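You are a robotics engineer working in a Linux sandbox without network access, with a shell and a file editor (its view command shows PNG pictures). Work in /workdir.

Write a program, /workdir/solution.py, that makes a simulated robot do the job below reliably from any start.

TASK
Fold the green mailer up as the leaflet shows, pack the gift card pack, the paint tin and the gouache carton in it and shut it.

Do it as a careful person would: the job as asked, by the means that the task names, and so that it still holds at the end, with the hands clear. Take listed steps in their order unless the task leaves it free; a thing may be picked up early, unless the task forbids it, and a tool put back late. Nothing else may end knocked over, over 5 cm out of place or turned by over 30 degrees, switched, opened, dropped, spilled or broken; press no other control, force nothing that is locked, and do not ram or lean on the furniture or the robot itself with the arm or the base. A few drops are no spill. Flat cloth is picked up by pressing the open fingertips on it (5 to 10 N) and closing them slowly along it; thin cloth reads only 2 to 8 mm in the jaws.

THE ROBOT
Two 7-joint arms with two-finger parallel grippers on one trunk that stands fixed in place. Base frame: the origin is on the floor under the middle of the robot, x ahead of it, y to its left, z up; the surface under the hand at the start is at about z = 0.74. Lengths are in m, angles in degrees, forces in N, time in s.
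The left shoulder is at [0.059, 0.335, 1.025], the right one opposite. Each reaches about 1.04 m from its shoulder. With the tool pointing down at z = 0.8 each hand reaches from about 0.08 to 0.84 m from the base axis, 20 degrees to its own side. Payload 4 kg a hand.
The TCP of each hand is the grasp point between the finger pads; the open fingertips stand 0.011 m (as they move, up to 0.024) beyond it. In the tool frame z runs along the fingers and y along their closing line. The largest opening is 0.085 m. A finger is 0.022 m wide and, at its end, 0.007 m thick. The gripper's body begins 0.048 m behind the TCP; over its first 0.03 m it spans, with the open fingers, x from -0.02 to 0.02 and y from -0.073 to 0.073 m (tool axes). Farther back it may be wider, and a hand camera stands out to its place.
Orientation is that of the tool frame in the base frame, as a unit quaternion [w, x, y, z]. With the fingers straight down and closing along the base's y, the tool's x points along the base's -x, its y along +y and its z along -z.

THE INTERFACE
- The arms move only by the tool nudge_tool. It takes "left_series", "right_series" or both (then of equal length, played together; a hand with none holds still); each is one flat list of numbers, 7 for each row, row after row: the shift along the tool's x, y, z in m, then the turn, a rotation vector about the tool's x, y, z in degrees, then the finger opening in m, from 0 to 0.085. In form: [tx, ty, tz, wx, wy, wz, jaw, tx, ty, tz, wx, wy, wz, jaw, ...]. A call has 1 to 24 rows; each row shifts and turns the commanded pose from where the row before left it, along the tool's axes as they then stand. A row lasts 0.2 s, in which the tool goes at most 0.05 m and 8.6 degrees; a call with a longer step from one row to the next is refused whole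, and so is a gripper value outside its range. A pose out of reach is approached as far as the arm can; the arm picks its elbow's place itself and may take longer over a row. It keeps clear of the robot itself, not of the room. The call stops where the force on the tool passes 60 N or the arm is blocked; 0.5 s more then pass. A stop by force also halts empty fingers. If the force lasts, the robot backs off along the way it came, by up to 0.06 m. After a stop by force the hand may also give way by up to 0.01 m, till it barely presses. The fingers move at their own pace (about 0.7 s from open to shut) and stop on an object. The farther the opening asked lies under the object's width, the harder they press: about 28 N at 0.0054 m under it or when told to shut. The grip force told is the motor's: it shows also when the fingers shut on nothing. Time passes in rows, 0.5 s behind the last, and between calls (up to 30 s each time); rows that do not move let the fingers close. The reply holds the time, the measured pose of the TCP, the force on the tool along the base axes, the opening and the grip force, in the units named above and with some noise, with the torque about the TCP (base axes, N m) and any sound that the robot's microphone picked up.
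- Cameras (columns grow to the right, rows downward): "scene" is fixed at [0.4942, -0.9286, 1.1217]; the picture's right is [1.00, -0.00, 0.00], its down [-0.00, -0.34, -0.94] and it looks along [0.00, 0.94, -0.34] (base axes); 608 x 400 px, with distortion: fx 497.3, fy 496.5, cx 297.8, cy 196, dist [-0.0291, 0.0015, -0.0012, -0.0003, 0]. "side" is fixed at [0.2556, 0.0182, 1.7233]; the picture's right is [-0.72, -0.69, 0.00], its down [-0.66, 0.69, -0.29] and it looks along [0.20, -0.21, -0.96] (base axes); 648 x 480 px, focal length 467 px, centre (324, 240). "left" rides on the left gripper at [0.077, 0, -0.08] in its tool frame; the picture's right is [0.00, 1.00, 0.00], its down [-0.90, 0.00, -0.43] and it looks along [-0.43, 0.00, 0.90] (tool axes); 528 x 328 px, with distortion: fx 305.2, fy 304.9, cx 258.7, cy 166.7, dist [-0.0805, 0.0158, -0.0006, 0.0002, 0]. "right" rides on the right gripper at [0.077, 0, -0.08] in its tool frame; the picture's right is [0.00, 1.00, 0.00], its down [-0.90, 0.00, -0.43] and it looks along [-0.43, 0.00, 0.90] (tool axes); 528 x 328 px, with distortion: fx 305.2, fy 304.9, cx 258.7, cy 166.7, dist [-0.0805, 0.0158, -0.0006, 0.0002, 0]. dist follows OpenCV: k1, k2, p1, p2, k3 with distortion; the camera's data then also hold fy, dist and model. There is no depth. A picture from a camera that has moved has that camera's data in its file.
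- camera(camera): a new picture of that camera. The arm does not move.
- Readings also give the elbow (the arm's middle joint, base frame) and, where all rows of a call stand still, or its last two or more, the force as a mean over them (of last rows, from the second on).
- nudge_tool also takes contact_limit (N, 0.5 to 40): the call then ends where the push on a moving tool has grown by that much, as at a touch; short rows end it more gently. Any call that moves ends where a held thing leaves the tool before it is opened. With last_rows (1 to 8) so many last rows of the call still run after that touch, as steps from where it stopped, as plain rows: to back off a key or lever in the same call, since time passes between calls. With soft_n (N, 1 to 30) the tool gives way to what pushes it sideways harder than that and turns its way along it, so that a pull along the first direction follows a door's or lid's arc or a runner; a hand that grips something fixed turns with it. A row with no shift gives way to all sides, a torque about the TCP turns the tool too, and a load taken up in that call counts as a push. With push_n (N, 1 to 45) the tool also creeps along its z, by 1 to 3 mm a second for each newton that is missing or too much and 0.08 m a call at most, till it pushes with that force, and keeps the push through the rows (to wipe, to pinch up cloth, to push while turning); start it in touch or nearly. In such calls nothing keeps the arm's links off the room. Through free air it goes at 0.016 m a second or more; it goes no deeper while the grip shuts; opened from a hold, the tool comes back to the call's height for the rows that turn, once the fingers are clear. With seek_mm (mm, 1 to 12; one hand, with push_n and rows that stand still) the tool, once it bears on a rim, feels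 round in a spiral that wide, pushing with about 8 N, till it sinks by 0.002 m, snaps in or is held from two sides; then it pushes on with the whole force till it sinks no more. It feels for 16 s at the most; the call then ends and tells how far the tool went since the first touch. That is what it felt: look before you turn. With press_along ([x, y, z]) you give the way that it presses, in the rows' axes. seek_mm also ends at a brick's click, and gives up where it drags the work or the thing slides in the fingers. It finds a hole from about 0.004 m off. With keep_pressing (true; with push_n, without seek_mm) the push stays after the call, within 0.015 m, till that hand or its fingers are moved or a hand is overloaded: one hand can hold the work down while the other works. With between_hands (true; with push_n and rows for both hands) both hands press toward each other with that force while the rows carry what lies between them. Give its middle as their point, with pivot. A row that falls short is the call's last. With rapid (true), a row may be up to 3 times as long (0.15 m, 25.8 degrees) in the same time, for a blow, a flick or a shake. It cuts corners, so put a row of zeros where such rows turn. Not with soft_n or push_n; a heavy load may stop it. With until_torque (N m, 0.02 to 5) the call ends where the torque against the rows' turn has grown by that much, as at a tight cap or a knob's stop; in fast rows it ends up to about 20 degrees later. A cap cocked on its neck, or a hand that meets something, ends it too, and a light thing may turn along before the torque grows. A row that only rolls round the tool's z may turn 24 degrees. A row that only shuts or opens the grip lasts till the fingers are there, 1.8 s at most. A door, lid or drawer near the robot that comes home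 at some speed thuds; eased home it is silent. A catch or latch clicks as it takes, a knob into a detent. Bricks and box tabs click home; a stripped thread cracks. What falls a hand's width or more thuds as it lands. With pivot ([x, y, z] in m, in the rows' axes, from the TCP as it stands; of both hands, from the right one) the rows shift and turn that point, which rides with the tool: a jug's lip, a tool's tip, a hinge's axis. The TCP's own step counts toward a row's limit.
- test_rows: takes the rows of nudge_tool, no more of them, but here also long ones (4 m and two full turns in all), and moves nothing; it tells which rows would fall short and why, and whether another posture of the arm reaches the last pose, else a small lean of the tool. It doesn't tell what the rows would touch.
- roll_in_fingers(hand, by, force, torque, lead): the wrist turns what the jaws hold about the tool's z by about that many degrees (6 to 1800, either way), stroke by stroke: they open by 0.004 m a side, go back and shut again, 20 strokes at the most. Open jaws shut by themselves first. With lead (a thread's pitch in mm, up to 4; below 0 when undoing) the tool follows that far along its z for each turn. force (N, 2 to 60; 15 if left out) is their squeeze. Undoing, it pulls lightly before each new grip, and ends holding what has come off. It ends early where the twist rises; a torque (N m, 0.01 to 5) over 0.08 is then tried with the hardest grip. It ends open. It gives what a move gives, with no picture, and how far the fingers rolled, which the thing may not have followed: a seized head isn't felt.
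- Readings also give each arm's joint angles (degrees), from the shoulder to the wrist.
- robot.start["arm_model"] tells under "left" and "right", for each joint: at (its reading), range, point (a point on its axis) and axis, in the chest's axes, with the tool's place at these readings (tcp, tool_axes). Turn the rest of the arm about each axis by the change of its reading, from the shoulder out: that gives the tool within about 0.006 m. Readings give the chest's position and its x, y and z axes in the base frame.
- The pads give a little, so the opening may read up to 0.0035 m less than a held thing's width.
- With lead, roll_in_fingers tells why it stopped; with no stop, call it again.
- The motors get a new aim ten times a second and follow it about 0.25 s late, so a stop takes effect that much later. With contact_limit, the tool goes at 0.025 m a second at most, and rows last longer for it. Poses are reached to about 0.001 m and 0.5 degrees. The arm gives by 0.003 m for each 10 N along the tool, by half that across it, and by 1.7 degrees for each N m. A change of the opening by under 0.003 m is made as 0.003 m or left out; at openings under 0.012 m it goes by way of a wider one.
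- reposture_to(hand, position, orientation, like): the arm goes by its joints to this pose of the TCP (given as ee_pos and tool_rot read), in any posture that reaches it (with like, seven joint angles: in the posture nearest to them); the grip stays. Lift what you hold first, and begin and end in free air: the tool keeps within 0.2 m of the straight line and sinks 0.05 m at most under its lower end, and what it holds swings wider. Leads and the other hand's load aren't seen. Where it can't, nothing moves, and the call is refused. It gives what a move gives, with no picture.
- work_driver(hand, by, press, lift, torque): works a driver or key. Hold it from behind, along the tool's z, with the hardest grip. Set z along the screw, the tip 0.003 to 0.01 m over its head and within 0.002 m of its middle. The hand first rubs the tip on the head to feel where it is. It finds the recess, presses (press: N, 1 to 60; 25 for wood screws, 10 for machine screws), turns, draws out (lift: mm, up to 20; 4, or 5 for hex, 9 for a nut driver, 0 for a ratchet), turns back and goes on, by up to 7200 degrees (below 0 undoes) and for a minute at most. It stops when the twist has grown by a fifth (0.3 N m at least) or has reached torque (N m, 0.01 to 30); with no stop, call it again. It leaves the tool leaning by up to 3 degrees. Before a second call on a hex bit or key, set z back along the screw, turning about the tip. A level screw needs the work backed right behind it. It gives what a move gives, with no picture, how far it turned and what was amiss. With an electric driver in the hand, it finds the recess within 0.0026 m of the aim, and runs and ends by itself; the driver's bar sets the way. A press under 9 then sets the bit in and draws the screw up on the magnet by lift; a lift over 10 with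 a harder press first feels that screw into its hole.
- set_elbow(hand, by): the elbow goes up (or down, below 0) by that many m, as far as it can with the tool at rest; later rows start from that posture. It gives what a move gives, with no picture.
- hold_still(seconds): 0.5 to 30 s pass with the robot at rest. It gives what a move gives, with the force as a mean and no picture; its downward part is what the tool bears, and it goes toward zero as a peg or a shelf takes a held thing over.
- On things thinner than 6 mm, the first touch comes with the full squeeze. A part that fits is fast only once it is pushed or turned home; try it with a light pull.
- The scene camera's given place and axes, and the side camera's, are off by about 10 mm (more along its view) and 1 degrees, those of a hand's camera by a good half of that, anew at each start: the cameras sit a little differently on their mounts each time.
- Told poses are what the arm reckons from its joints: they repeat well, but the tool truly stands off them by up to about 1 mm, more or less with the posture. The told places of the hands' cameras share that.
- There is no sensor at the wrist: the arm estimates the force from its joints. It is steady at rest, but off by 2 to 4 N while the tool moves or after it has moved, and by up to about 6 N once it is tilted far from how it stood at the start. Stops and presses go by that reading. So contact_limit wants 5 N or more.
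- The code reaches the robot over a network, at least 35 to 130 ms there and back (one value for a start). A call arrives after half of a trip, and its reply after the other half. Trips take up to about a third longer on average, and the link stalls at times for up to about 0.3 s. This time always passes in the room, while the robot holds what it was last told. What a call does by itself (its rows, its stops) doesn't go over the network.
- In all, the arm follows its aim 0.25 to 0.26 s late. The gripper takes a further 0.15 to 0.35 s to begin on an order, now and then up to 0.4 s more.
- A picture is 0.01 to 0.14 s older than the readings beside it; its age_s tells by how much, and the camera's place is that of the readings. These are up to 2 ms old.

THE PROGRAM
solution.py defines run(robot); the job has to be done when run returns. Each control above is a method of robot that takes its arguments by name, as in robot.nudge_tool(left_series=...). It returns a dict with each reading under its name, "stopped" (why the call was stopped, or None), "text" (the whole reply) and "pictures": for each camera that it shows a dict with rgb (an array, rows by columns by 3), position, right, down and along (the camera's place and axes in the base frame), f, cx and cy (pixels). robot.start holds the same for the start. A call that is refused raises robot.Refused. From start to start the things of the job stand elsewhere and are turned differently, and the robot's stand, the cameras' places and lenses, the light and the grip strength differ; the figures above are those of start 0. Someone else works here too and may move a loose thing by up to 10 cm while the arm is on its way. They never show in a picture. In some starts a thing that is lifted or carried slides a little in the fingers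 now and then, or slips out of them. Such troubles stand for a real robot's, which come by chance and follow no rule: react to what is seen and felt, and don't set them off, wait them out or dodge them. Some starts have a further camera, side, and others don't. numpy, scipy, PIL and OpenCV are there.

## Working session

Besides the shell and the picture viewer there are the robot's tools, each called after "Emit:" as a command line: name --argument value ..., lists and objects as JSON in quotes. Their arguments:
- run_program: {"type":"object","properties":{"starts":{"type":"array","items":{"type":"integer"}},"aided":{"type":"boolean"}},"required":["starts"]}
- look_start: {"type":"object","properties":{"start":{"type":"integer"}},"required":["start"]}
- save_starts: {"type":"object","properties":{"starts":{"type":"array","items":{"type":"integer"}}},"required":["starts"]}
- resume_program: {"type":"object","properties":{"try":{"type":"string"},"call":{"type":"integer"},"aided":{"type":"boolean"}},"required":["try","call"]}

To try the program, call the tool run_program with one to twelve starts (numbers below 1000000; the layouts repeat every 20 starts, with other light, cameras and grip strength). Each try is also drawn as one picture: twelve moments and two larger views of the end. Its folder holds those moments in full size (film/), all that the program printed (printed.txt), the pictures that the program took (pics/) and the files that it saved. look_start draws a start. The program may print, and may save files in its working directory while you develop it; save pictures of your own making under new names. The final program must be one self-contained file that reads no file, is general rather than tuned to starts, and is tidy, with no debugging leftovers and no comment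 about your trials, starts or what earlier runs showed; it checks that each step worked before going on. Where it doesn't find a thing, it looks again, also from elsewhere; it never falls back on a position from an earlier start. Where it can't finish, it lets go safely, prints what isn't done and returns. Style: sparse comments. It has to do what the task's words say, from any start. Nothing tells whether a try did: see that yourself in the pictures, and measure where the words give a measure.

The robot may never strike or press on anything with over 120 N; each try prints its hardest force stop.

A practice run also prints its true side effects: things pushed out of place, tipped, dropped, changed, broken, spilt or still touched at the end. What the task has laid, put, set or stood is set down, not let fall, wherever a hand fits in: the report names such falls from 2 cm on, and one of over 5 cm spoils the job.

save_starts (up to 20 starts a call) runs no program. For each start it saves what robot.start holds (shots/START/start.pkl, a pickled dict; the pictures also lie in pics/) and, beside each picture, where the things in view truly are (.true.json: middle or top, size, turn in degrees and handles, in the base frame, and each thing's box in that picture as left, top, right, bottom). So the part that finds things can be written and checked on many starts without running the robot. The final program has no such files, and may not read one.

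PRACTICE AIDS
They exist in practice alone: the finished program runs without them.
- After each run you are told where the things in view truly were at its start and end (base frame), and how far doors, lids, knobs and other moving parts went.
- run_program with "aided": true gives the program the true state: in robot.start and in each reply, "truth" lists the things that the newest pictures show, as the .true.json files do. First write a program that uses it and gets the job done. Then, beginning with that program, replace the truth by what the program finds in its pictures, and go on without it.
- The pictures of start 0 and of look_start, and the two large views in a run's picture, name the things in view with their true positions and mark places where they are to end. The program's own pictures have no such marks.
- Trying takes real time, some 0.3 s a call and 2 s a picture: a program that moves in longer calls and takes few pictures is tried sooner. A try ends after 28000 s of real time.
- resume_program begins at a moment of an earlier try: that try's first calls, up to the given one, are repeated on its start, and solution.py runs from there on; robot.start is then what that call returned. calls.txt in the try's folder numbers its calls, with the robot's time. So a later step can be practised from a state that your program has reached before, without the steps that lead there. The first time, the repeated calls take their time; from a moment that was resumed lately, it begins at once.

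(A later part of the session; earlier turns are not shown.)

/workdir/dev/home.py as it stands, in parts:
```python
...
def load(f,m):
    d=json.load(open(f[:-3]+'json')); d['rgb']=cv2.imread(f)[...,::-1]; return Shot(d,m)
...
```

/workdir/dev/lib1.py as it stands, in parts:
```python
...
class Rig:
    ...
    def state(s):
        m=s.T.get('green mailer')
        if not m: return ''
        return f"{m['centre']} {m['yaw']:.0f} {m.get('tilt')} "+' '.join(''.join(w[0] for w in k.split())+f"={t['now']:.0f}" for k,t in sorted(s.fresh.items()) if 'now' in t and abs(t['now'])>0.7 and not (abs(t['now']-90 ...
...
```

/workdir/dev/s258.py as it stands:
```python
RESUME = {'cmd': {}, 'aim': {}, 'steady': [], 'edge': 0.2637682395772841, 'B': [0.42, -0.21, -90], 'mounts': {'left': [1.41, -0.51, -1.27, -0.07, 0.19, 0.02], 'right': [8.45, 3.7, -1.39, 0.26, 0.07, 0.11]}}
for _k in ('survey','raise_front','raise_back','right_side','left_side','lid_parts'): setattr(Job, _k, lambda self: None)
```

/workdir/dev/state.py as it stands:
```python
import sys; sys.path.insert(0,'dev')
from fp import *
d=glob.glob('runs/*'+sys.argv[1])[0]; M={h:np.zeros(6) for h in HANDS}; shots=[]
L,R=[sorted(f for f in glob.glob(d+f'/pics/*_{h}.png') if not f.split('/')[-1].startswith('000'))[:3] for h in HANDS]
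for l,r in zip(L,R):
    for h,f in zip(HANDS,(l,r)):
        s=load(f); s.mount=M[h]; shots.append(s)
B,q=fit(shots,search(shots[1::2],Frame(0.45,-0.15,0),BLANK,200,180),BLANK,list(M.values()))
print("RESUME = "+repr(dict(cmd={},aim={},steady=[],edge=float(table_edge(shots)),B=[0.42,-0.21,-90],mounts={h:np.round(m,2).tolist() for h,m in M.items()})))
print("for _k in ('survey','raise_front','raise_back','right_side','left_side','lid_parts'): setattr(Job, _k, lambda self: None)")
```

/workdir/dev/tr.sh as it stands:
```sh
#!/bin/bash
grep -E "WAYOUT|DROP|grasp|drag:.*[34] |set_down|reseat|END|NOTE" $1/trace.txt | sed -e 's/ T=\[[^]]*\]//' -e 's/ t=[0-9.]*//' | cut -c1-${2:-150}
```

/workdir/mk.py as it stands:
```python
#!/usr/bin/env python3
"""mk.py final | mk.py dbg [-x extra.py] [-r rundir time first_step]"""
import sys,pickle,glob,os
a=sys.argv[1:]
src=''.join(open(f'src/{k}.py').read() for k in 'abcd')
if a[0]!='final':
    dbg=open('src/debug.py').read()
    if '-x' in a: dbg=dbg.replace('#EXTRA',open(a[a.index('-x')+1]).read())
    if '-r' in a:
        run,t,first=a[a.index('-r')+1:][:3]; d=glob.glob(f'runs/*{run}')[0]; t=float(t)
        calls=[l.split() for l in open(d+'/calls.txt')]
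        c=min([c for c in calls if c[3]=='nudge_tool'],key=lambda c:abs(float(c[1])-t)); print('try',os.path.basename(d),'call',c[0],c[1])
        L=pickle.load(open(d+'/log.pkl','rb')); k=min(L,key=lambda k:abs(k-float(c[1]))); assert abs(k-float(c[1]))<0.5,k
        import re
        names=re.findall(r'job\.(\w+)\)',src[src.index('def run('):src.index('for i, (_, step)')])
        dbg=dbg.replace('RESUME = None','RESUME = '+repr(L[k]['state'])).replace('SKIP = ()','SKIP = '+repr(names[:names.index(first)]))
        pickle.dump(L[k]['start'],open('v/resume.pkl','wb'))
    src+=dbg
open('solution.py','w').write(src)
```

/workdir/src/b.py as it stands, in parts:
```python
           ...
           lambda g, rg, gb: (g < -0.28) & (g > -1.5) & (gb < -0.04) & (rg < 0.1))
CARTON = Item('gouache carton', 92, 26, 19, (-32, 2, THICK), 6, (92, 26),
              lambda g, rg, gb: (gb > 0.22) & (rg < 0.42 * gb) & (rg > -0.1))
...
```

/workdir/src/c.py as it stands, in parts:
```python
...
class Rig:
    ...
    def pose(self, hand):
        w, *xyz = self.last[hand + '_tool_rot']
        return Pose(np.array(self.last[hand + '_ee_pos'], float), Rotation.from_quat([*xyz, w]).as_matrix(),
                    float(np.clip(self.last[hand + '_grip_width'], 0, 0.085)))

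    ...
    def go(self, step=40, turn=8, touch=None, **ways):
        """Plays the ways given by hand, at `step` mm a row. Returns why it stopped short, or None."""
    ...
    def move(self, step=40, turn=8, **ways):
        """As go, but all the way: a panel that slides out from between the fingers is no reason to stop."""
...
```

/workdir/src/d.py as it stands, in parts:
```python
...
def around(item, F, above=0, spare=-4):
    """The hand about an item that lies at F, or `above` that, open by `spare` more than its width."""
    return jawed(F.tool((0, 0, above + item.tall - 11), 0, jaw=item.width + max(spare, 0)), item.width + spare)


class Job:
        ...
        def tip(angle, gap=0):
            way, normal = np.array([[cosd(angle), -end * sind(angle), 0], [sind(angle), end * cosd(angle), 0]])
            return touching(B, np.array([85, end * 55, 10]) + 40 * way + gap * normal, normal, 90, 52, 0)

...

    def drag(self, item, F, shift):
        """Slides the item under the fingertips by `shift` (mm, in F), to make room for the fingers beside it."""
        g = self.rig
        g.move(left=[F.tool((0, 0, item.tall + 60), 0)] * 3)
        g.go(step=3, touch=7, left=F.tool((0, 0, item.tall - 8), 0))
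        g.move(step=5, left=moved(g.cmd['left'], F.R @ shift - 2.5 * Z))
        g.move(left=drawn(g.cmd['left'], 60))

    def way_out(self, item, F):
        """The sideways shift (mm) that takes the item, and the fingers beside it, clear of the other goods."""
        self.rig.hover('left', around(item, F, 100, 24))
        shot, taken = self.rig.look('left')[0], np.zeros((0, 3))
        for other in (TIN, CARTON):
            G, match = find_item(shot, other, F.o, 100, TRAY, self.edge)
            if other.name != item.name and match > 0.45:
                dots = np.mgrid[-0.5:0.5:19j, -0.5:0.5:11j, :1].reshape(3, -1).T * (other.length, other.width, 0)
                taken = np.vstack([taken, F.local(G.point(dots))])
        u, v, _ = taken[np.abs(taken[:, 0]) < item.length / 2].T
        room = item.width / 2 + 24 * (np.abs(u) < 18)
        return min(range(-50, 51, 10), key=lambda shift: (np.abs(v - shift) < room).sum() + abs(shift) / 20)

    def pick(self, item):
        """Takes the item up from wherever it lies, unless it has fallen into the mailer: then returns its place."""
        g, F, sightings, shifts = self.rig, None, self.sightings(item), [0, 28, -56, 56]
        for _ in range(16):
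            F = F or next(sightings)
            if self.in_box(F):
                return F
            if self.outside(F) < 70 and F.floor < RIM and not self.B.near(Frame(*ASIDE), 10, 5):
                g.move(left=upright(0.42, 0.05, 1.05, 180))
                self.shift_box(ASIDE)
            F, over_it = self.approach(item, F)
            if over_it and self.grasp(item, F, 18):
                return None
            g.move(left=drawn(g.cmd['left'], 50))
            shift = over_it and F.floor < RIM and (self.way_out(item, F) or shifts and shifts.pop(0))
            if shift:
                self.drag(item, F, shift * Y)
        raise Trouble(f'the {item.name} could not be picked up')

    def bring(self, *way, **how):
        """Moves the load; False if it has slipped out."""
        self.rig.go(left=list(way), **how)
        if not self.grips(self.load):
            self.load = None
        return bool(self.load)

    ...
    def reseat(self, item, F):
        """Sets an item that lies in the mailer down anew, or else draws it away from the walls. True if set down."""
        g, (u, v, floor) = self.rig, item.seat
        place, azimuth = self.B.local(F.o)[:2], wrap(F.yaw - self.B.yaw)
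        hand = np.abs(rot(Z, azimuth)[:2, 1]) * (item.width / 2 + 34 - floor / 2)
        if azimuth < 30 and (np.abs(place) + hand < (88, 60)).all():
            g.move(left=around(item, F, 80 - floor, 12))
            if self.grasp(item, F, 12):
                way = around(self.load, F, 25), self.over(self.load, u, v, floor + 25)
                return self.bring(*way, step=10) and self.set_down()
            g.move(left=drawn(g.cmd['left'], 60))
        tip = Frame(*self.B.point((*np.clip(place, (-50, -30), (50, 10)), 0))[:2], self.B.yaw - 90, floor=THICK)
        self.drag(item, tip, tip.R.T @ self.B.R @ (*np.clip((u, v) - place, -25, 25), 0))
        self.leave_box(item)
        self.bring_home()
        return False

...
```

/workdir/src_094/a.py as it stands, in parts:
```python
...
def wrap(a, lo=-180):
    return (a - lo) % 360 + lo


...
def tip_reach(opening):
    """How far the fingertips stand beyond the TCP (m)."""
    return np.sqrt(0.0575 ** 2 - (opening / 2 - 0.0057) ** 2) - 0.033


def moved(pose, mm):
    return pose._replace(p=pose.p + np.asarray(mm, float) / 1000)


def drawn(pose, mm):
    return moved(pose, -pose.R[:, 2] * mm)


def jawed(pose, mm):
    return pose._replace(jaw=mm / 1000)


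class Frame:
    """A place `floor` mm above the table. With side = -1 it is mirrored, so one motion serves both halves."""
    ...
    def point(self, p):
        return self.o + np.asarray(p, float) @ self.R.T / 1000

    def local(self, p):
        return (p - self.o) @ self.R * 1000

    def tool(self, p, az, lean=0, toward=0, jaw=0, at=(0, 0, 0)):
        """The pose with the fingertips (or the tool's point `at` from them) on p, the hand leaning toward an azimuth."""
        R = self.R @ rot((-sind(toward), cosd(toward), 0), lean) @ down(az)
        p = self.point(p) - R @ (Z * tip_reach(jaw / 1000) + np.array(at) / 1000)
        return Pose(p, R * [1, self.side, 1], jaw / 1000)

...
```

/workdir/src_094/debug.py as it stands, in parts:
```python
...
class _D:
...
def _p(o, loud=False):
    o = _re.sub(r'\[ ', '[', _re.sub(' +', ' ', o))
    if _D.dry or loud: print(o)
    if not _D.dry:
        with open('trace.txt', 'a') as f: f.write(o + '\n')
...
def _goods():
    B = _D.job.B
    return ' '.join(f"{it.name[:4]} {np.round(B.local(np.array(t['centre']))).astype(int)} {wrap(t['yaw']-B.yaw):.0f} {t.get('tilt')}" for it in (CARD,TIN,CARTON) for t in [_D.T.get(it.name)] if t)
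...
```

```bash
cd /workdir && grep -E "grasp|set_down|NOTE|reseat" $(ls -d runs/*_start258 | tail -1)/trace.txt | sed -e 's/ t=[0-9.]*//' | cut -c1-140
```

```text
[11] grasp:1022 | l [-502 66 9] w=72.5 gift [-501 66 12] 12 0 pain [-479 -22 12] 17 0 goua [-521 146 13] 16 0
[12] grasp:1027 | l [-502 65 9] w=54.0 gift [-501 66 12] 12 0 pain [-479 -22 12] 17 0 goua [-521 146 13] 16 0
[18] set_down:1120 | l [20 0 26] w=54.0 gift [19 -1 30] -90 3 pain [-479 -22 12] 17 0 goua [-521 146 13] 16 0
[19] set_down:1126 | l [20 1 9] e=[0 -1 4] w=54.0 gift [19 1 12] -90 3 pain [-479 -22 12] 17 0 goua [-521 146 13] 16 0
[20] set_down:1127 | l [20 1 11] w=61.2 gift [19 1 11] -90 0 pain [-479 -22 12] 17 0 goua [-521 146 13] 16 0
set_down done | box -1,0,0 llw=98 l=-30 rlw=98
[32] grasp:1022 | l [-480 -22 10] w=67.9 gift [19 1 11] -90 0 pain [-479 -22 12] 17 0 goua [-521 146 13] 16 0
[33] grasp:1027 | l [-480 -21 10] w=49.9 gift [19 1 11] -90 0 pain [-479 -21 13] 18 0 goua [-521 146 13] 16 0
[39] set_down:1120 | l [29 2 42] w=49.9 gift [19 1 11] -90 0 pain [28 1 45] -90 2 goua [-521 146 13] 16 0
[40] set_down:1126 | l [29 5 25] e=[0 3 4] F=[2 -3 8] w=49.9 gift [19 1 11] -90 0 pain [28 4 28] -90 2 goua [-521 146 13] 16 0
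[41] set_down:1127 | l [29 5 27] e=[0 3 4] w=57.1 gift [19 1 11] -90 0 pain [28 4 27] -90 0 goua [-521 146 13] 16 0
set_down done | box -1,0,0 llw=98 l=-30 rlw=98
[53] grasp:1022 | l [-521 146 12] w=44.4 gift [19 1 11] -90 0 pain [28 4 27] -90 0 goua [-521 146 13] 16 0
[54] grasp:1027 | l [-520 147 12] w=25.7 gift [19 1 11] -90 0 pain [28 4 27] -90 0 goua [-521 147 14] 16 0
[60] set_down:1120 | l [-30 2 29] w=25.7 gift [19 1 11] -90 0 pain [28 4 27] -90 0 goua [-30 2 31] -90 6
[61] set_down:1126 | l [-30 3 15] e=[1 1 7] w=25.7 gift [19 1 11] -90 0 pain [28 4 27] -90 0 goua [-30 3 16] -90 6
[62] set_down:1127 | l [-30 3 15] w=33.1 gift [20 1 11] -90 0 pain [29 4 27] -90 0 goua [-30 3 12] -90 0
set_down done | box 0,0,0 llw=98 l=-30 rlw=98
```

```bash
cd /workdir && python3 - <<'E'
import pickle,glob,numpy as np
for d in sorted(glob.glob('runs/*_start258'))[-2:]:
    L=pickle.load(open(d+'/log.pkl','rb')); last=None
    for k in sorted(L):
        s=L[k]['start']; T={t['name']:t for t in s['truth']}
        x=[T[n]['now'] for n in ('green mailer left wall top','green mailer left inner wall') if n in T]+[round(T['green mailer']['centre'][1],3)]
        if x!=last and k<540: print(d[5:8],k,x,np.round(s['left_ee_pos'],3))
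        last=x
E
grep -h "set_down" runs/0[6-9]*/trace.txt | grep -E "w=25\.[0-9]" | grep -E "l \[-[0-9]+ -?[0-9]+ ([0-9]|1[0-9]|2[0-4])\]" | sed -e 's/.*| l //' -e 's/w=25.* goua/goua/' | tail -16
```

```text
098 433.5 [-0.209] [ 0.357 -0.005  1.05 ]
098 455.2 [92.9, 86.5, -0.209] [ 0.374 -0.022  0.81 ]
098 463.5 [92.9, 86.5, -0.21] [ 0.421 -0.232  0.767]
098 465.5 [92.9, 86.5, -0.213] [ 0.421 -0.232  0.767]
098 466.8 [92.9, 86.5, -0.214] [ 0.421 -0.231  0.84 ]
099 433.5 [92.9, 86.5, -0.209] [ 0.357 -0.005  1.05 ]
099 530.0 [92.9, 86.5, -0.21] [ 0.423 -0.183  0.779]
[-32 2 10] e=[0 -1 3] F=[-2 -1 6] goua [-33 3 13] -90 0
[-33 3 13] e=[-1 1 5] F=[-4 3 7] goua [-33 1 12] -90 0
[-31 1 10] e=[1 -1 3] goua [-31 -2 16] -90 5
[-32 2 11] e=[0 0 3] F=[0 -1 5] goua [-32 -1 13] -90 0
[-32 2 10] goua [-32 -2 12] -90 0
[-32 2 12] e=[0 0 4] goua [-32 1 13] -91 0
[-32 2 11] e=[0 0 3] goua [-32 2 13] -90 0
[-32 2 10] e=[0 0 3] F=[-1 1 5] goua [-32 3 13] -90 0
[-32 2 16] e=[-1 0 8] goua [-33 0 13] -90 0
[-32 1 11] e=[0 -1 3] goua [-32 4 13] -90 0
[-32 1 12] e=[0 -1 4] F=[0 -2 7] goua [-33 -1 12] -89 0
[-31 2 10] goua [-31 0 12] -90 0
[-32 3 15] e=[0 1 7] goua [-32 4 13] -90 0
[-32 5 23] e=[0 -1 15] goua [-32 9 26] -90 18
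[-31 2 11] e=[1 0 4] F=[0 2 7] goua [-31 6 15] -90 3
[-30 3 15] e=[1 1 7] goua [-30 3 16] -90 6
```

```bash
cd /workdir && sed -i 's/(-32, 2, THICK), 6/(-35, 2, THICK), 6/' src/b.py && cat > dev/mkdrop2.py <<'E'
#!/usr/bin/env python3
"""mkdrop2.py state.py "{'gift':[(neighbour,u,v,yaw),...]}": drop each item at those places relative to a neighbour"""
import sys
open('dev/x7.py','w').write(open(sys.argv[1]).read()+'''_DROPS=%s
Job.shut=lambda self: None
_bo=Job.bring_over
def _bring_over(self):
    g=self.rig; it=self.load; todo=_DROPS.get(it.name[:4])
    if todo:
        n,u,v,a=todo.pop(0); t=[t for k,t in _D.T.items() if k.startswith(n)][0]
        G=Frame(*t['centre'][:2],wrap(2*(t['yaw']+90))/2-90); F=Frame(*G.point((u,v,0))[:2],G.yaw+a)
        g.go(left=[drawn(g.cmd['left'],45),around(it,F,45)]); g.go(left=[jawed(g.cmd['left'],it.width+14)]*3); _p('DROP %%s '%%((n,u,v,a),)+_goods())
        return self.bring(moved(jawed(g.cmd['left'],it.width-4),Z*30),moved(jawed(g.cmd['left'],it.width-4),Z*30))
    return _bo(self)
Job.bring_over=_bring_over
_wo=Job.way_out
def _spy_wo(self,*a):
    r=_wo(self,*a); _p(f'WAYOUT {r} '+_goods()); return r
Job.way_out=_spy_wo
'''%sys.argv[2])
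E
python3 dev/mkdrop2.py dev/s258.py "{'gift':[('pai',0,46,0),('pai',-30,55,-30),('gou',0,-44,0),('gou',10,-25,35)],'pain':[('gou',0,-41,0),('gou',10,-22,-20),('gou',35,-45,30)],'goua':[('goods',55,0,-20)]}" && ./mk.py dbg -x dev/x7.py
```

```text
(no output)
```

Emit:
resume_program --try "095_start258" --call 198 --aided true

```text
start 258: the program ran to its end; ended at 1074 s after 416 calls; force stops 0; side effects: none; picture: runs/100_start258/film.png
truly, at the start (base frame, m): green mailer middle [0.416, -0.098, 0.741], turned -71.0 degrees; gift card pack middle [0.486, 0.291, 0.752], turned -78.0 degrees; green mailer inside top [0.42, -0.096, 0.743], turned -71.0 degrees; paint tin middle [0.398, 0.269, 0.752], turned -73.0 degrees; gouache carton middle [0.566, 0.311, 0.753], turned -74.0 degrees; goods tray middle [0.481, 0.29, 0.745], turned -76.0 degrees; green mailer right back ear middle [0.531, -0.173, 0.741], turned to 0.0 degrees (shut 90.0, open 0.0); green mailer back wall middle [0.497, -0.07, 0.741], turned to -0.0 degrees (shut 90.0, open 0.0); green mailer right outer wall middle [0.455, -0.211, 0.741], turned to -0.0 degrees (shut 90.0, open 0.0); green mailer right lid wing middle [0.609, -0.137, 0.741], turned to 0.0 degrees (shut 90.0, open 0.0); green mailer right wall top middle [0.466, -0.244, 0.741], turned to 0.0 degrees (shut 90.0, open 0.0); green mailer lid middle [0.576, -0.042, 0.741], turned to -0.0 degrees (shut 90.0, open 0.0); green mailer right inner wall middle [0.478, -0.276, 0.741], turned to 0.0 degrees (shut 90.0, open 0.0); green mailer right front ear middle [0.372, -0.228, 0.741], turned to -0.0 degrees (shut 90.0, open 0.0); green mailer front wall middle [0.335, -0.125, 0.741], turned to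 0.0 degrees (shut 90.0, open 0.0); green mailer tuck flap middle [0.652, -0.016, 0.741], turned to -0.0 degrees (shut 90.0, open 0.0)
truly, at the end (base frame, m): green mailer middle [0.42, -0.209, 0.741], turned -90.0 degrees; gift card pack middle [0.516, 0.267, 0.752], turned -58.0 degrees; green mailer inside top [0.424, -0.209, 0.743], turned -90.0 degrees; paint tin middle [0.396, 0.267, 0.752], turned -73.0 degrees; gouache carton middle [0.569, 0.307, 0.753], turned -75.0 degrees; goods tray middle [0.48, 0.287, 0.745], turned -76.0 degrees; green mailer right lid wing middle [0.48, -0.283, 0.862], turned to 97.8 degrees (shut 90.0, open 0.0); green mailer right wall top middle [0.42, -0.294, 0.804], turned to 92.2 degrees (shut 90.0, open 0.0); green mailer tuck flap middle [0.516, -0.209, 0.921], turned to 50.4 degrees (shut 90.0, open 0.0); green mailer right outer wall middle [0.42, -0.298, 0.773], turned to 89.6 degrees (shut 90.0, open 0.0); green mailer right inner wall middle [0.42, -0.291, 0.773], turned to 87.1 degrees (shut 90.0, open 0.0); green mailer lid middle [0.5, -0.209, 0.85], turned to -30.1 degrees (shut 90.0, open 0.0); green mailer front wall middle [0.366, -0.209, 0.773], turned to 90.1 degrees (shut 90.0, open 0.0); green mailer back wall middle [0.474, -0.209, 0.773], turned to 90.3 degrees (shut 90.0, open 0.0); green mailer left lid wing middle [0.48, -0.135, 0.862], turned to 97.9 degrees (shut 90.0, open 0.0); green mailer left wall top middle [0.42, -0.124, 0.804], turned to 92.9 degrees (shut 90.0, open 0.0)
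truly, parts that move: green mailer right back ear turns from 90 (shut) to 0 (open) degrees: 0 at the start, 0 to 0 on the way, 0 at the end; green mailer back wall turns from 90 (shut) to 0 (open) degrees: -0 at the start, -0 to 90.3 on the way, 90.3 at the end; green mailer right outer wall turns from 90 (shut) to 0 (open) degrees: -0 at the start, -0 to 89.6 on the way, 89.6 at the end; green mailer right lid wing turns from 90 (shut) to 0 (open) degrees: 0 at the start, 0 to 97.8 on the way, 97.8 at the end; green mailer right wall top turns from 90 (shut) to 0 (open) degrees: 0 at the start, 0 to 92.2 on the way, 92.2 at the end; green mailer lid turns from 90 (shut) to 0 (open) degrees: -0 at the start, -30.1 to -0 on the way, -30.1 at the end; green mailer right inner wall turns from 90 (shut) to 0 (open) degrees: 0 at the start, 0 to 87.1 on the way, 87.1 at the end; green mailer right front ear turns from 90 (shut) to 0 (open) degrees: -0 at the start, -0 to -0 on the way, -0 at the end
Stopped, as the gift card pack could not be picked up. Not done: pack the goods; shut the lid
END | box -1,0,0 llw=98 l=-30 rlw=98 tf=50 gift [-477 96 12] 32 0 pain [-477 -24 12] 17 0 goua [-517 149 13] 15 0
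```

```bash
cd /workdir && grep -E "DROP|WAYOUT|set_down:112[67]|NOTE|reseat" $(ls -d runs/*_start258 | tail -1)/trace.txt | sed -e 's/ t=[0-9.]*//' | cut -c1-150
```

```text
DROP ('pai', 0, 46, 0) gift [-492 26 21] 17 20 pain [-479 -22 12] 17 0 goua [-521 146 13] 16 0
WAYOUT 30 gift [-492 26 21] 17 20 pain [-479 -22 12] 17 0 goua [-521 146 13] 16 0
WAYOUT 30 gift [-492 26 21] 17 19 pain [-479 -22 12] 17 0 goua [-521 146 13] 16 0
WAYOUT 30 gift [-492 27 20] 17 19 pain [-479 -22 12] 17 0 goua [-521 146 13] 16 0
WAYOUT 30 gift [-492 27 20] 17 19 pain [-479 -22 12] 17 0 goua [-521 146 13] 16 0
WAYOUT 30 gift [-492 27 20] 17 19 pain [-479 -23 12] 17 0 goua [-521 146 13] 16 0
WAYOUT 30 gift [-492 28 20] 17 19 pain [-479 -23 12] 17 0 goua [-521 146 13] 16 0
WAYOUT 30 gift [-492 28 20] 17 19 pain [-479 -23 12] 17 0 goua [-521 146 13] 16 0
WAYOUT 30 gift [-492 28 20] 17 19 pain [-479 -23 12] 17 0 goua [-521 146 13] 16 0
WAYOUT 30 gift [-492 28 12] 17 0 pain [-479 -23 12] 17 0 goua [-521 146 13] 16 0
DROP ('pai', -30, 55, -30) gift [-522 22 22] -13 13 pain [-479 -23 12] 17 0 goua [-521 146 13] 16 0
WAYOUT 20 gift [-524 25 22] -20 12 pain [-479 -23 12] 17 0 goua [-521 146 13] 16 0
WAYOUT 10 gift [-520 43 12] -26 0 pain [-479 -23 12] 17 0 goua [-521 146 13] 16 0
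DROP ('gou', 0, -44, 0) gift [-508 104 12] 16 0 pain [-479 -23 12] 17 0 goua [-521 146 13] 16 0
DROP ('gou', 10, -25, 35) gift [-504 123 27] 47 19 pain [-479 -23 12] 17 0 goua [-521 147 13] 16 0
WAYOUT -40 gift [-502 122 26] 47 19 pain [-479 -23 12] 17 0 goua [-520 146 13] 16 0
WAYOUT -40 gift [-500 121 26] 46 19 pain [-479 -23 12] 17 0 goua [-518 146 13] 16 0
WAYOUT -40 gift [-500 120 26] 47 18 pain [-479 -23 12] 17 0 goua [-518 146 13] 15 0
WAYOUT -40 gift [-500 120 26] 47 18 pain [-479 -23 12] 17 0 goua [-519 146 13] 16 0
WAYOUT -40 gift [-500 120 26] 47 18 pain [-479 -23 12] 17 0 goua [-518 147 13] 16 0
WAYOUT -40 gift [-500 120 26] 47 18 pain [-479 -23 12] 17 0 goua [-519 147 13] 15 0
WAYOUT -40 gift [-501 120 25] 48 18 pain [-479 -23 12] 17 0 goua [-520 148 13] 15 0
WAYOUT -30 gift [-496 116 24] 42 17 pain [-479 -23 12] 17 0 goua [-519 147 13] 15 0
WAYOUT -30 gift [-496 116 24] 42 17 pain [-479 -23 12] 17 0 goua [-519 147 13] 15 0
WAYOUT -30 gift [-496 116 24] 42 17 pain [-479 -23 12] 17 0 goua [-519 148 13] 15 0
WAYOUT -30 gift [-493 114 24] 40 16 pain [-479 -23 12] 17 0 goua [-519 149 13] 15 0
WAYOUT -30 gift [-491 114 23] 37 16 pain [-479 -22 12] 17 0 goua [-520 150 13] 15 0
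WAYOUT -30 gift [-490 114 23] 36 16 pain [-479 -22 12] 17 0 goua [-520 150 13] 15 0
WAYOUT -30 gift [-490 113 23] 35 16 pain [-479 -22 12] 17 0 goua [-519 149 13] 15 0
WAYOUT -20 gift [-488 112 22] 37 24 pain [-479 -22 12] 17 0 goua [-519 151 13] 15 0
WAYOUT -20 gift [-484 111 12] 29 0 pain [-479 -22 12] 17 0 goua [-519 151 13] 16 0
```

```bash
cd /workdir && python3 - <<'E'
s=open('src/d.py').read()
old=s[s.index("    def drag(self, item, F, shift):"):s.index("    def way_out(self")]
s=s.replace(old,'''    def feel(self, F, v, lowest):
        """Lowers the shut fingertips at v in F till they touch, and returns their height."""
        g = self.rig
        g.move(left=[F.tool((0, v, 78), 0)] * 3)
        g.go(step=3, touch=7, left=F.tool((0, v, lowest), 0))
        return F.local(g.pose('left').p)[2] - 1000 * tip_reach(0)

    def stroke(self, shift):
        g = self.rig
        g.move(step=5, left=moved(g.cmd['left'], shift))
        g.move(left=drawn(g.cmd['left'], 60))

    def make_room(self, item, F, shift):
        """Slides the item sideways: under the fingertips if it lies flat, else pushed by its raised edge."""
        top, way = self.feel(F, 0, item.tall - 8), np.sign(shift)
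        if top < item.tall + 7:
            self.stroke(F.R @ (0, shift, -2.5))
        else:
            self.feel(F, -way * (item.width / 2 + 16), top - 10)
            self.stroke(F.R @ (0, shift + 8 * way, 2))

''')
s=s.replace("self.drag(item, F, shift * Y)","self.make_room(item, F, shift)")
s=s.replace("        self.drag(item, tip, tip.R.T @ self.B.R @ (*np.clip((u, v) - place, -25, 25), 0))\n","        self.feel(tip, 0, item.tall - 8)\n        self.stroke(self.B.R @ (*np.clip((u, v) - place, -25, 25), -1))\n")
assert 'self.drag' not in s
open('src/d.py','w').write(s)
E
./mk.py dbg -x dev/x7.py
```

```text
(no output)
```

Emit:
resume_program --try "095_start258" --call 198 --aided true

```text
start 258: the program ran to its end; ended at 947 s after 324 calls; force stops 0; side effects: none; picture: runs/101_start258/film.png
truly, at the start (base frame, m): green mailer middle [0.416, -0.098, 0.741], turned -71.0 degrees; gift card pack middle [0.486, 0.291, 0.752], turned -78.0 degrees; green mailer inside top [0.42, -0.096, 0.743], turned -71.0 degrees; paint tin middle [0.398, 0.269, 0.752], turned -73.0 degrees; gouache carton middle [0.566, 0.311, 0.753], turned -74.0 degrees; goods tray middle [0.481, 0.29, 0.745], turned -76.0 degrees; green mailer right back ear middle [0.531, -0.173, 0.741], turned to 0.0 degrees (shut 90.0, open 0.0); green mailer back wall middle [0.497, -0.07, 0.741], turned to -0.0 degrees (shut 90.0, open 0.0); green mailer right outer wall middle [0.455, -0.211, 0.741], turned to -0.0 degrees (shut 90.0, open 0.0); green mailer right lid wing middle [0.609, -0.137, 0.741], turned to 0.0 degrees (shut 90.0, open 0.0); green mailer right wall top middle [0.466, -0.244, 0.741], turned to 0.0 degrees (shut 90.0, open 0.0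); green mailer lid middle [0.576, -0.042, 0.741], turned to -0.0 degrees (shut 90.0, open 0.0); green mailer right inner wall middle [0.478, -0.276, 0.741], turned to 0.0 degrees (shut 90.0, open 0.0); green mailer right front ear middle [0.372, -0.228, 0.741], turned to -0.0 degrees (shut 90.0, open 0.0); green mailer front wall middle [0.335, -0.125, 0.741], turned to 0.0 degrees (shut 90.0, open 0.0); green mailer tuck flap middle [0.652, -0.016, 0.741], turned to -0.0 degrees (shut 90.0, open 0.0)
truly, at the end (base frame, m): green mailer middle [0.42, -0.209, 0.741], turned -90.0 degrees; gift card pack middle [0.42, -0.233, 0.751], turned 179.0 degrees; green mailer inside top [0.424, -0.209, 0.743], turned -90.0 degrees; paint tin middle [0.42, -0.242, 0.767], turned 180.0 degrees; gouache carton middle [0.421, -0.175, 0.752], turned 180.0 degrees; green mailer left wall top middle [0.42, -0.124, 0.804], turned to 92.9 degrees (shut 90.0, open 0.0); green mailer right wall top middle [0.42, -0.294, 0.804], turned to 92.2 degrees (shut 90.0, open 0.0); green mailer left outer wall middle [0.42, -0.121, 0.773], turned to 89.6 degrees (shut 90.0, open 0.0); green mailer left inner wall middle [0.42, -0.128, 0.773], turned to 86.5 degrees (shut 90.0, open 0.0); green mailer right lid wing middle [0.48, -0.283, 0.862], turned to 97.8 degrees (shut 90.0, open 0.0); green mailer left lid wing middle [0.48, -0.135, 0.862], turned to 97.9 degrees (shut 90.0, open 0.0); green mailer left back ear middle [0.45, -0.124, 0.771], turned to 89.5 degrees (shut 90.0, open 0.0); green mailer right outer wall middle [0.42, -0.298, 0.773], turned to 89.6 degrees (shut 90.0, open 0.0); green mailer right inner wall middle [0.42, -0.291, 0.773], turned to 87.1 degrees (shut 90.0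, open 0.0); green mailer front wall middle [0.366, -0.209, 0.773], turned to 90.1 degrees (shut 90.0, open 0.0); green mailer tuck flap middle [0.516, -0.209, 0.921], turned to 50.4 degrees (shut 90.0, open 0.0)
truly, parts that move: green mailer right back ear turns from 90 (shut) to 0 (open) degrees: 0 at the start, 0 to 0 on the way, 0 at the end; green mailer back wall turns from 90 (shut) to 0 (open) degrees: -0 at the start, -0 to 90.3 on the way, 90.3 at the end; green mailer right outer wall turns from 90 (shut) to 0 (open) degrees: -0 at the start, -0 to 89.6 on the way, 89.6 at the end; green mailer right lid wing turns from 90 (shut) to 0 (open) degrees: 0 at the start, 0 to 97.8 on the way, 97.8 at the end; green mailer right wall top turns from 90 (shut) to 0 (open) degrees: 0 at the start, 0 to 92.2 on the way, 92.2 at the end; green mailer lid turns from 90 (shut) to 0 (open) degrees: -0 at the start, -30.1 to -0 on the way, -30.1 at the end; green mailer right inner wall turns from 90 (shut) to 0 (open) degrees: 0 at the start, 0 to 87.1 on the way, 87.1 at the end; green mailer right front ear turns from 90 (shut) to 0 (open) degrees: -0 at the start, -0 to -0 on the way, -0 at the end
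The mailer is folded, packed and shut.
END | box -1,0,0 llw=98 rlw=98 tf=50 gift [23 0 11] -91 0 pain [32 0 27] -90 0 goua [-35 1 12] -90 0
```

```bash
cd /workdir && grep -E "DROP|WAYOUT|set_down.*w=(61|57|33)|NOTE|reseat" $(ls -d runs/*_start258 | tail -1)/trace.txt | sed -e 's/ t=[0-9.]*//' | cut -c1-150
```

```text
DROP ('pai', 0, 46, 0) gift [-493 25 21] 17 20 pain [-479 -22 12] 17 0 goua [-521 146 13] 16 0
WAYOUT 30 gift [-493 25 21] 17 20 pain [-479 -22 12] 17 0 goua [-521 146 13] 16 0
WAYOUT 30 gift [-494 30 12] 16 0 pain [-479 -22 12] 17 0 goua [-521 146 13] 16 0
DROP ('pai', -30, 55, -30) gift [-523 25 22] -11 13 pain [-479 -22 12] 17 0 goua [-521 146 13] 16 0
WAYOUT 20 gift [-524 29 22] -21 12 pain [-479 -22 12] 17 0 goua [-521 146 13] 16 0
DROP ('gou', 0, -44, 0) gift [-507 104 12] 10 0 pain [-479 -22 12] 17 0 goua [-521 146 13] 16 0
WAYOUT -30 gift [-507 104 12] 11 0 pain [-479 -22 12] 17 0 goua [-522 147 13] 15 0
DROP ('gou', 10, -25, 35) gift [-505 123 26] 46 19 pain [-479 -22 12] 17 0 goua [-522 147 13] 15 0
[154] set_down:1140 | l [20 0 12] w=61.2 gift [19 0 11] -90 0 pain [-479 -22 12] 17 0 goua [-522 147 13] 15 0
DROP ('gou', 0, -41, 0) gift [19 0 11] -90 0 pain [-512 108 12] 13 0 goua [-522 147 13] 15 0
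WAYOUT -30 gift [19 0 11] -90 0 pain [-512 108 12] 13 0 goua [-522 146 13] 15 0
DROP ('gou', 10, -22, -20) gift [19 0 11] -90 0 pain [-512 105 12] 20 0 goua [-522 147 13] 15 0
WAYOUT -30 gift [19 0 11] -90 0 pain [-512 105 12] 20 0 goua [-521 146 13] 15 0
DROP ('gou', 35, -45, 30) gift [19 0 11] -90 0 pain [-475 110 22] 44 16 goua [-521 146 13] 15 0
WAYOUT -20 gift [19 0 11] -90 0 pain [-475 109 22] 44 16 goua [-521 147 13] 15 0
WAYOUT -20 gift [19 0 11] -90 0 pain [-474 109 16] 43 5 goua [-521 147 13] 16 0
[283] set_down:1140 | l [29 2 23] w=57.6 gift [19 0 11] -90 0 pain [28 0 27] -90 0 goua [-521 147 13] 16 0
DROP ('goods', 55, 0, -20) gift [19 0 11] -90 0 pain [28 0 27] -90 0 goua [-447 72 18] -15 6
[320] set_down:1140 | l [-35 0 8] w=33.1 gift [23 0 11] -91 0 pain [32 0 27] -90 0 goua [-35 1 12] -90 0
```

```bash
cd /workdir && ./mk.py final && awk 'length>125' solution.py; wc -l solution.py; cp solution.py solution_102.py; rm -rf src_102; cp -r src src_102; python3 -c "import ast;ast.parse(open('solution.py').read())"; grep -n -i "debug\|truth\|open(\|imwrite\|start 0\|trial" solution.py; python3 -m pyflakes solution.py 2>&1 | head
```

```text
1317 solution.py
1267:    def reopen(self, lid):
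1281:                self.reopen(lid)
python3.13: No module named pyflakes
```

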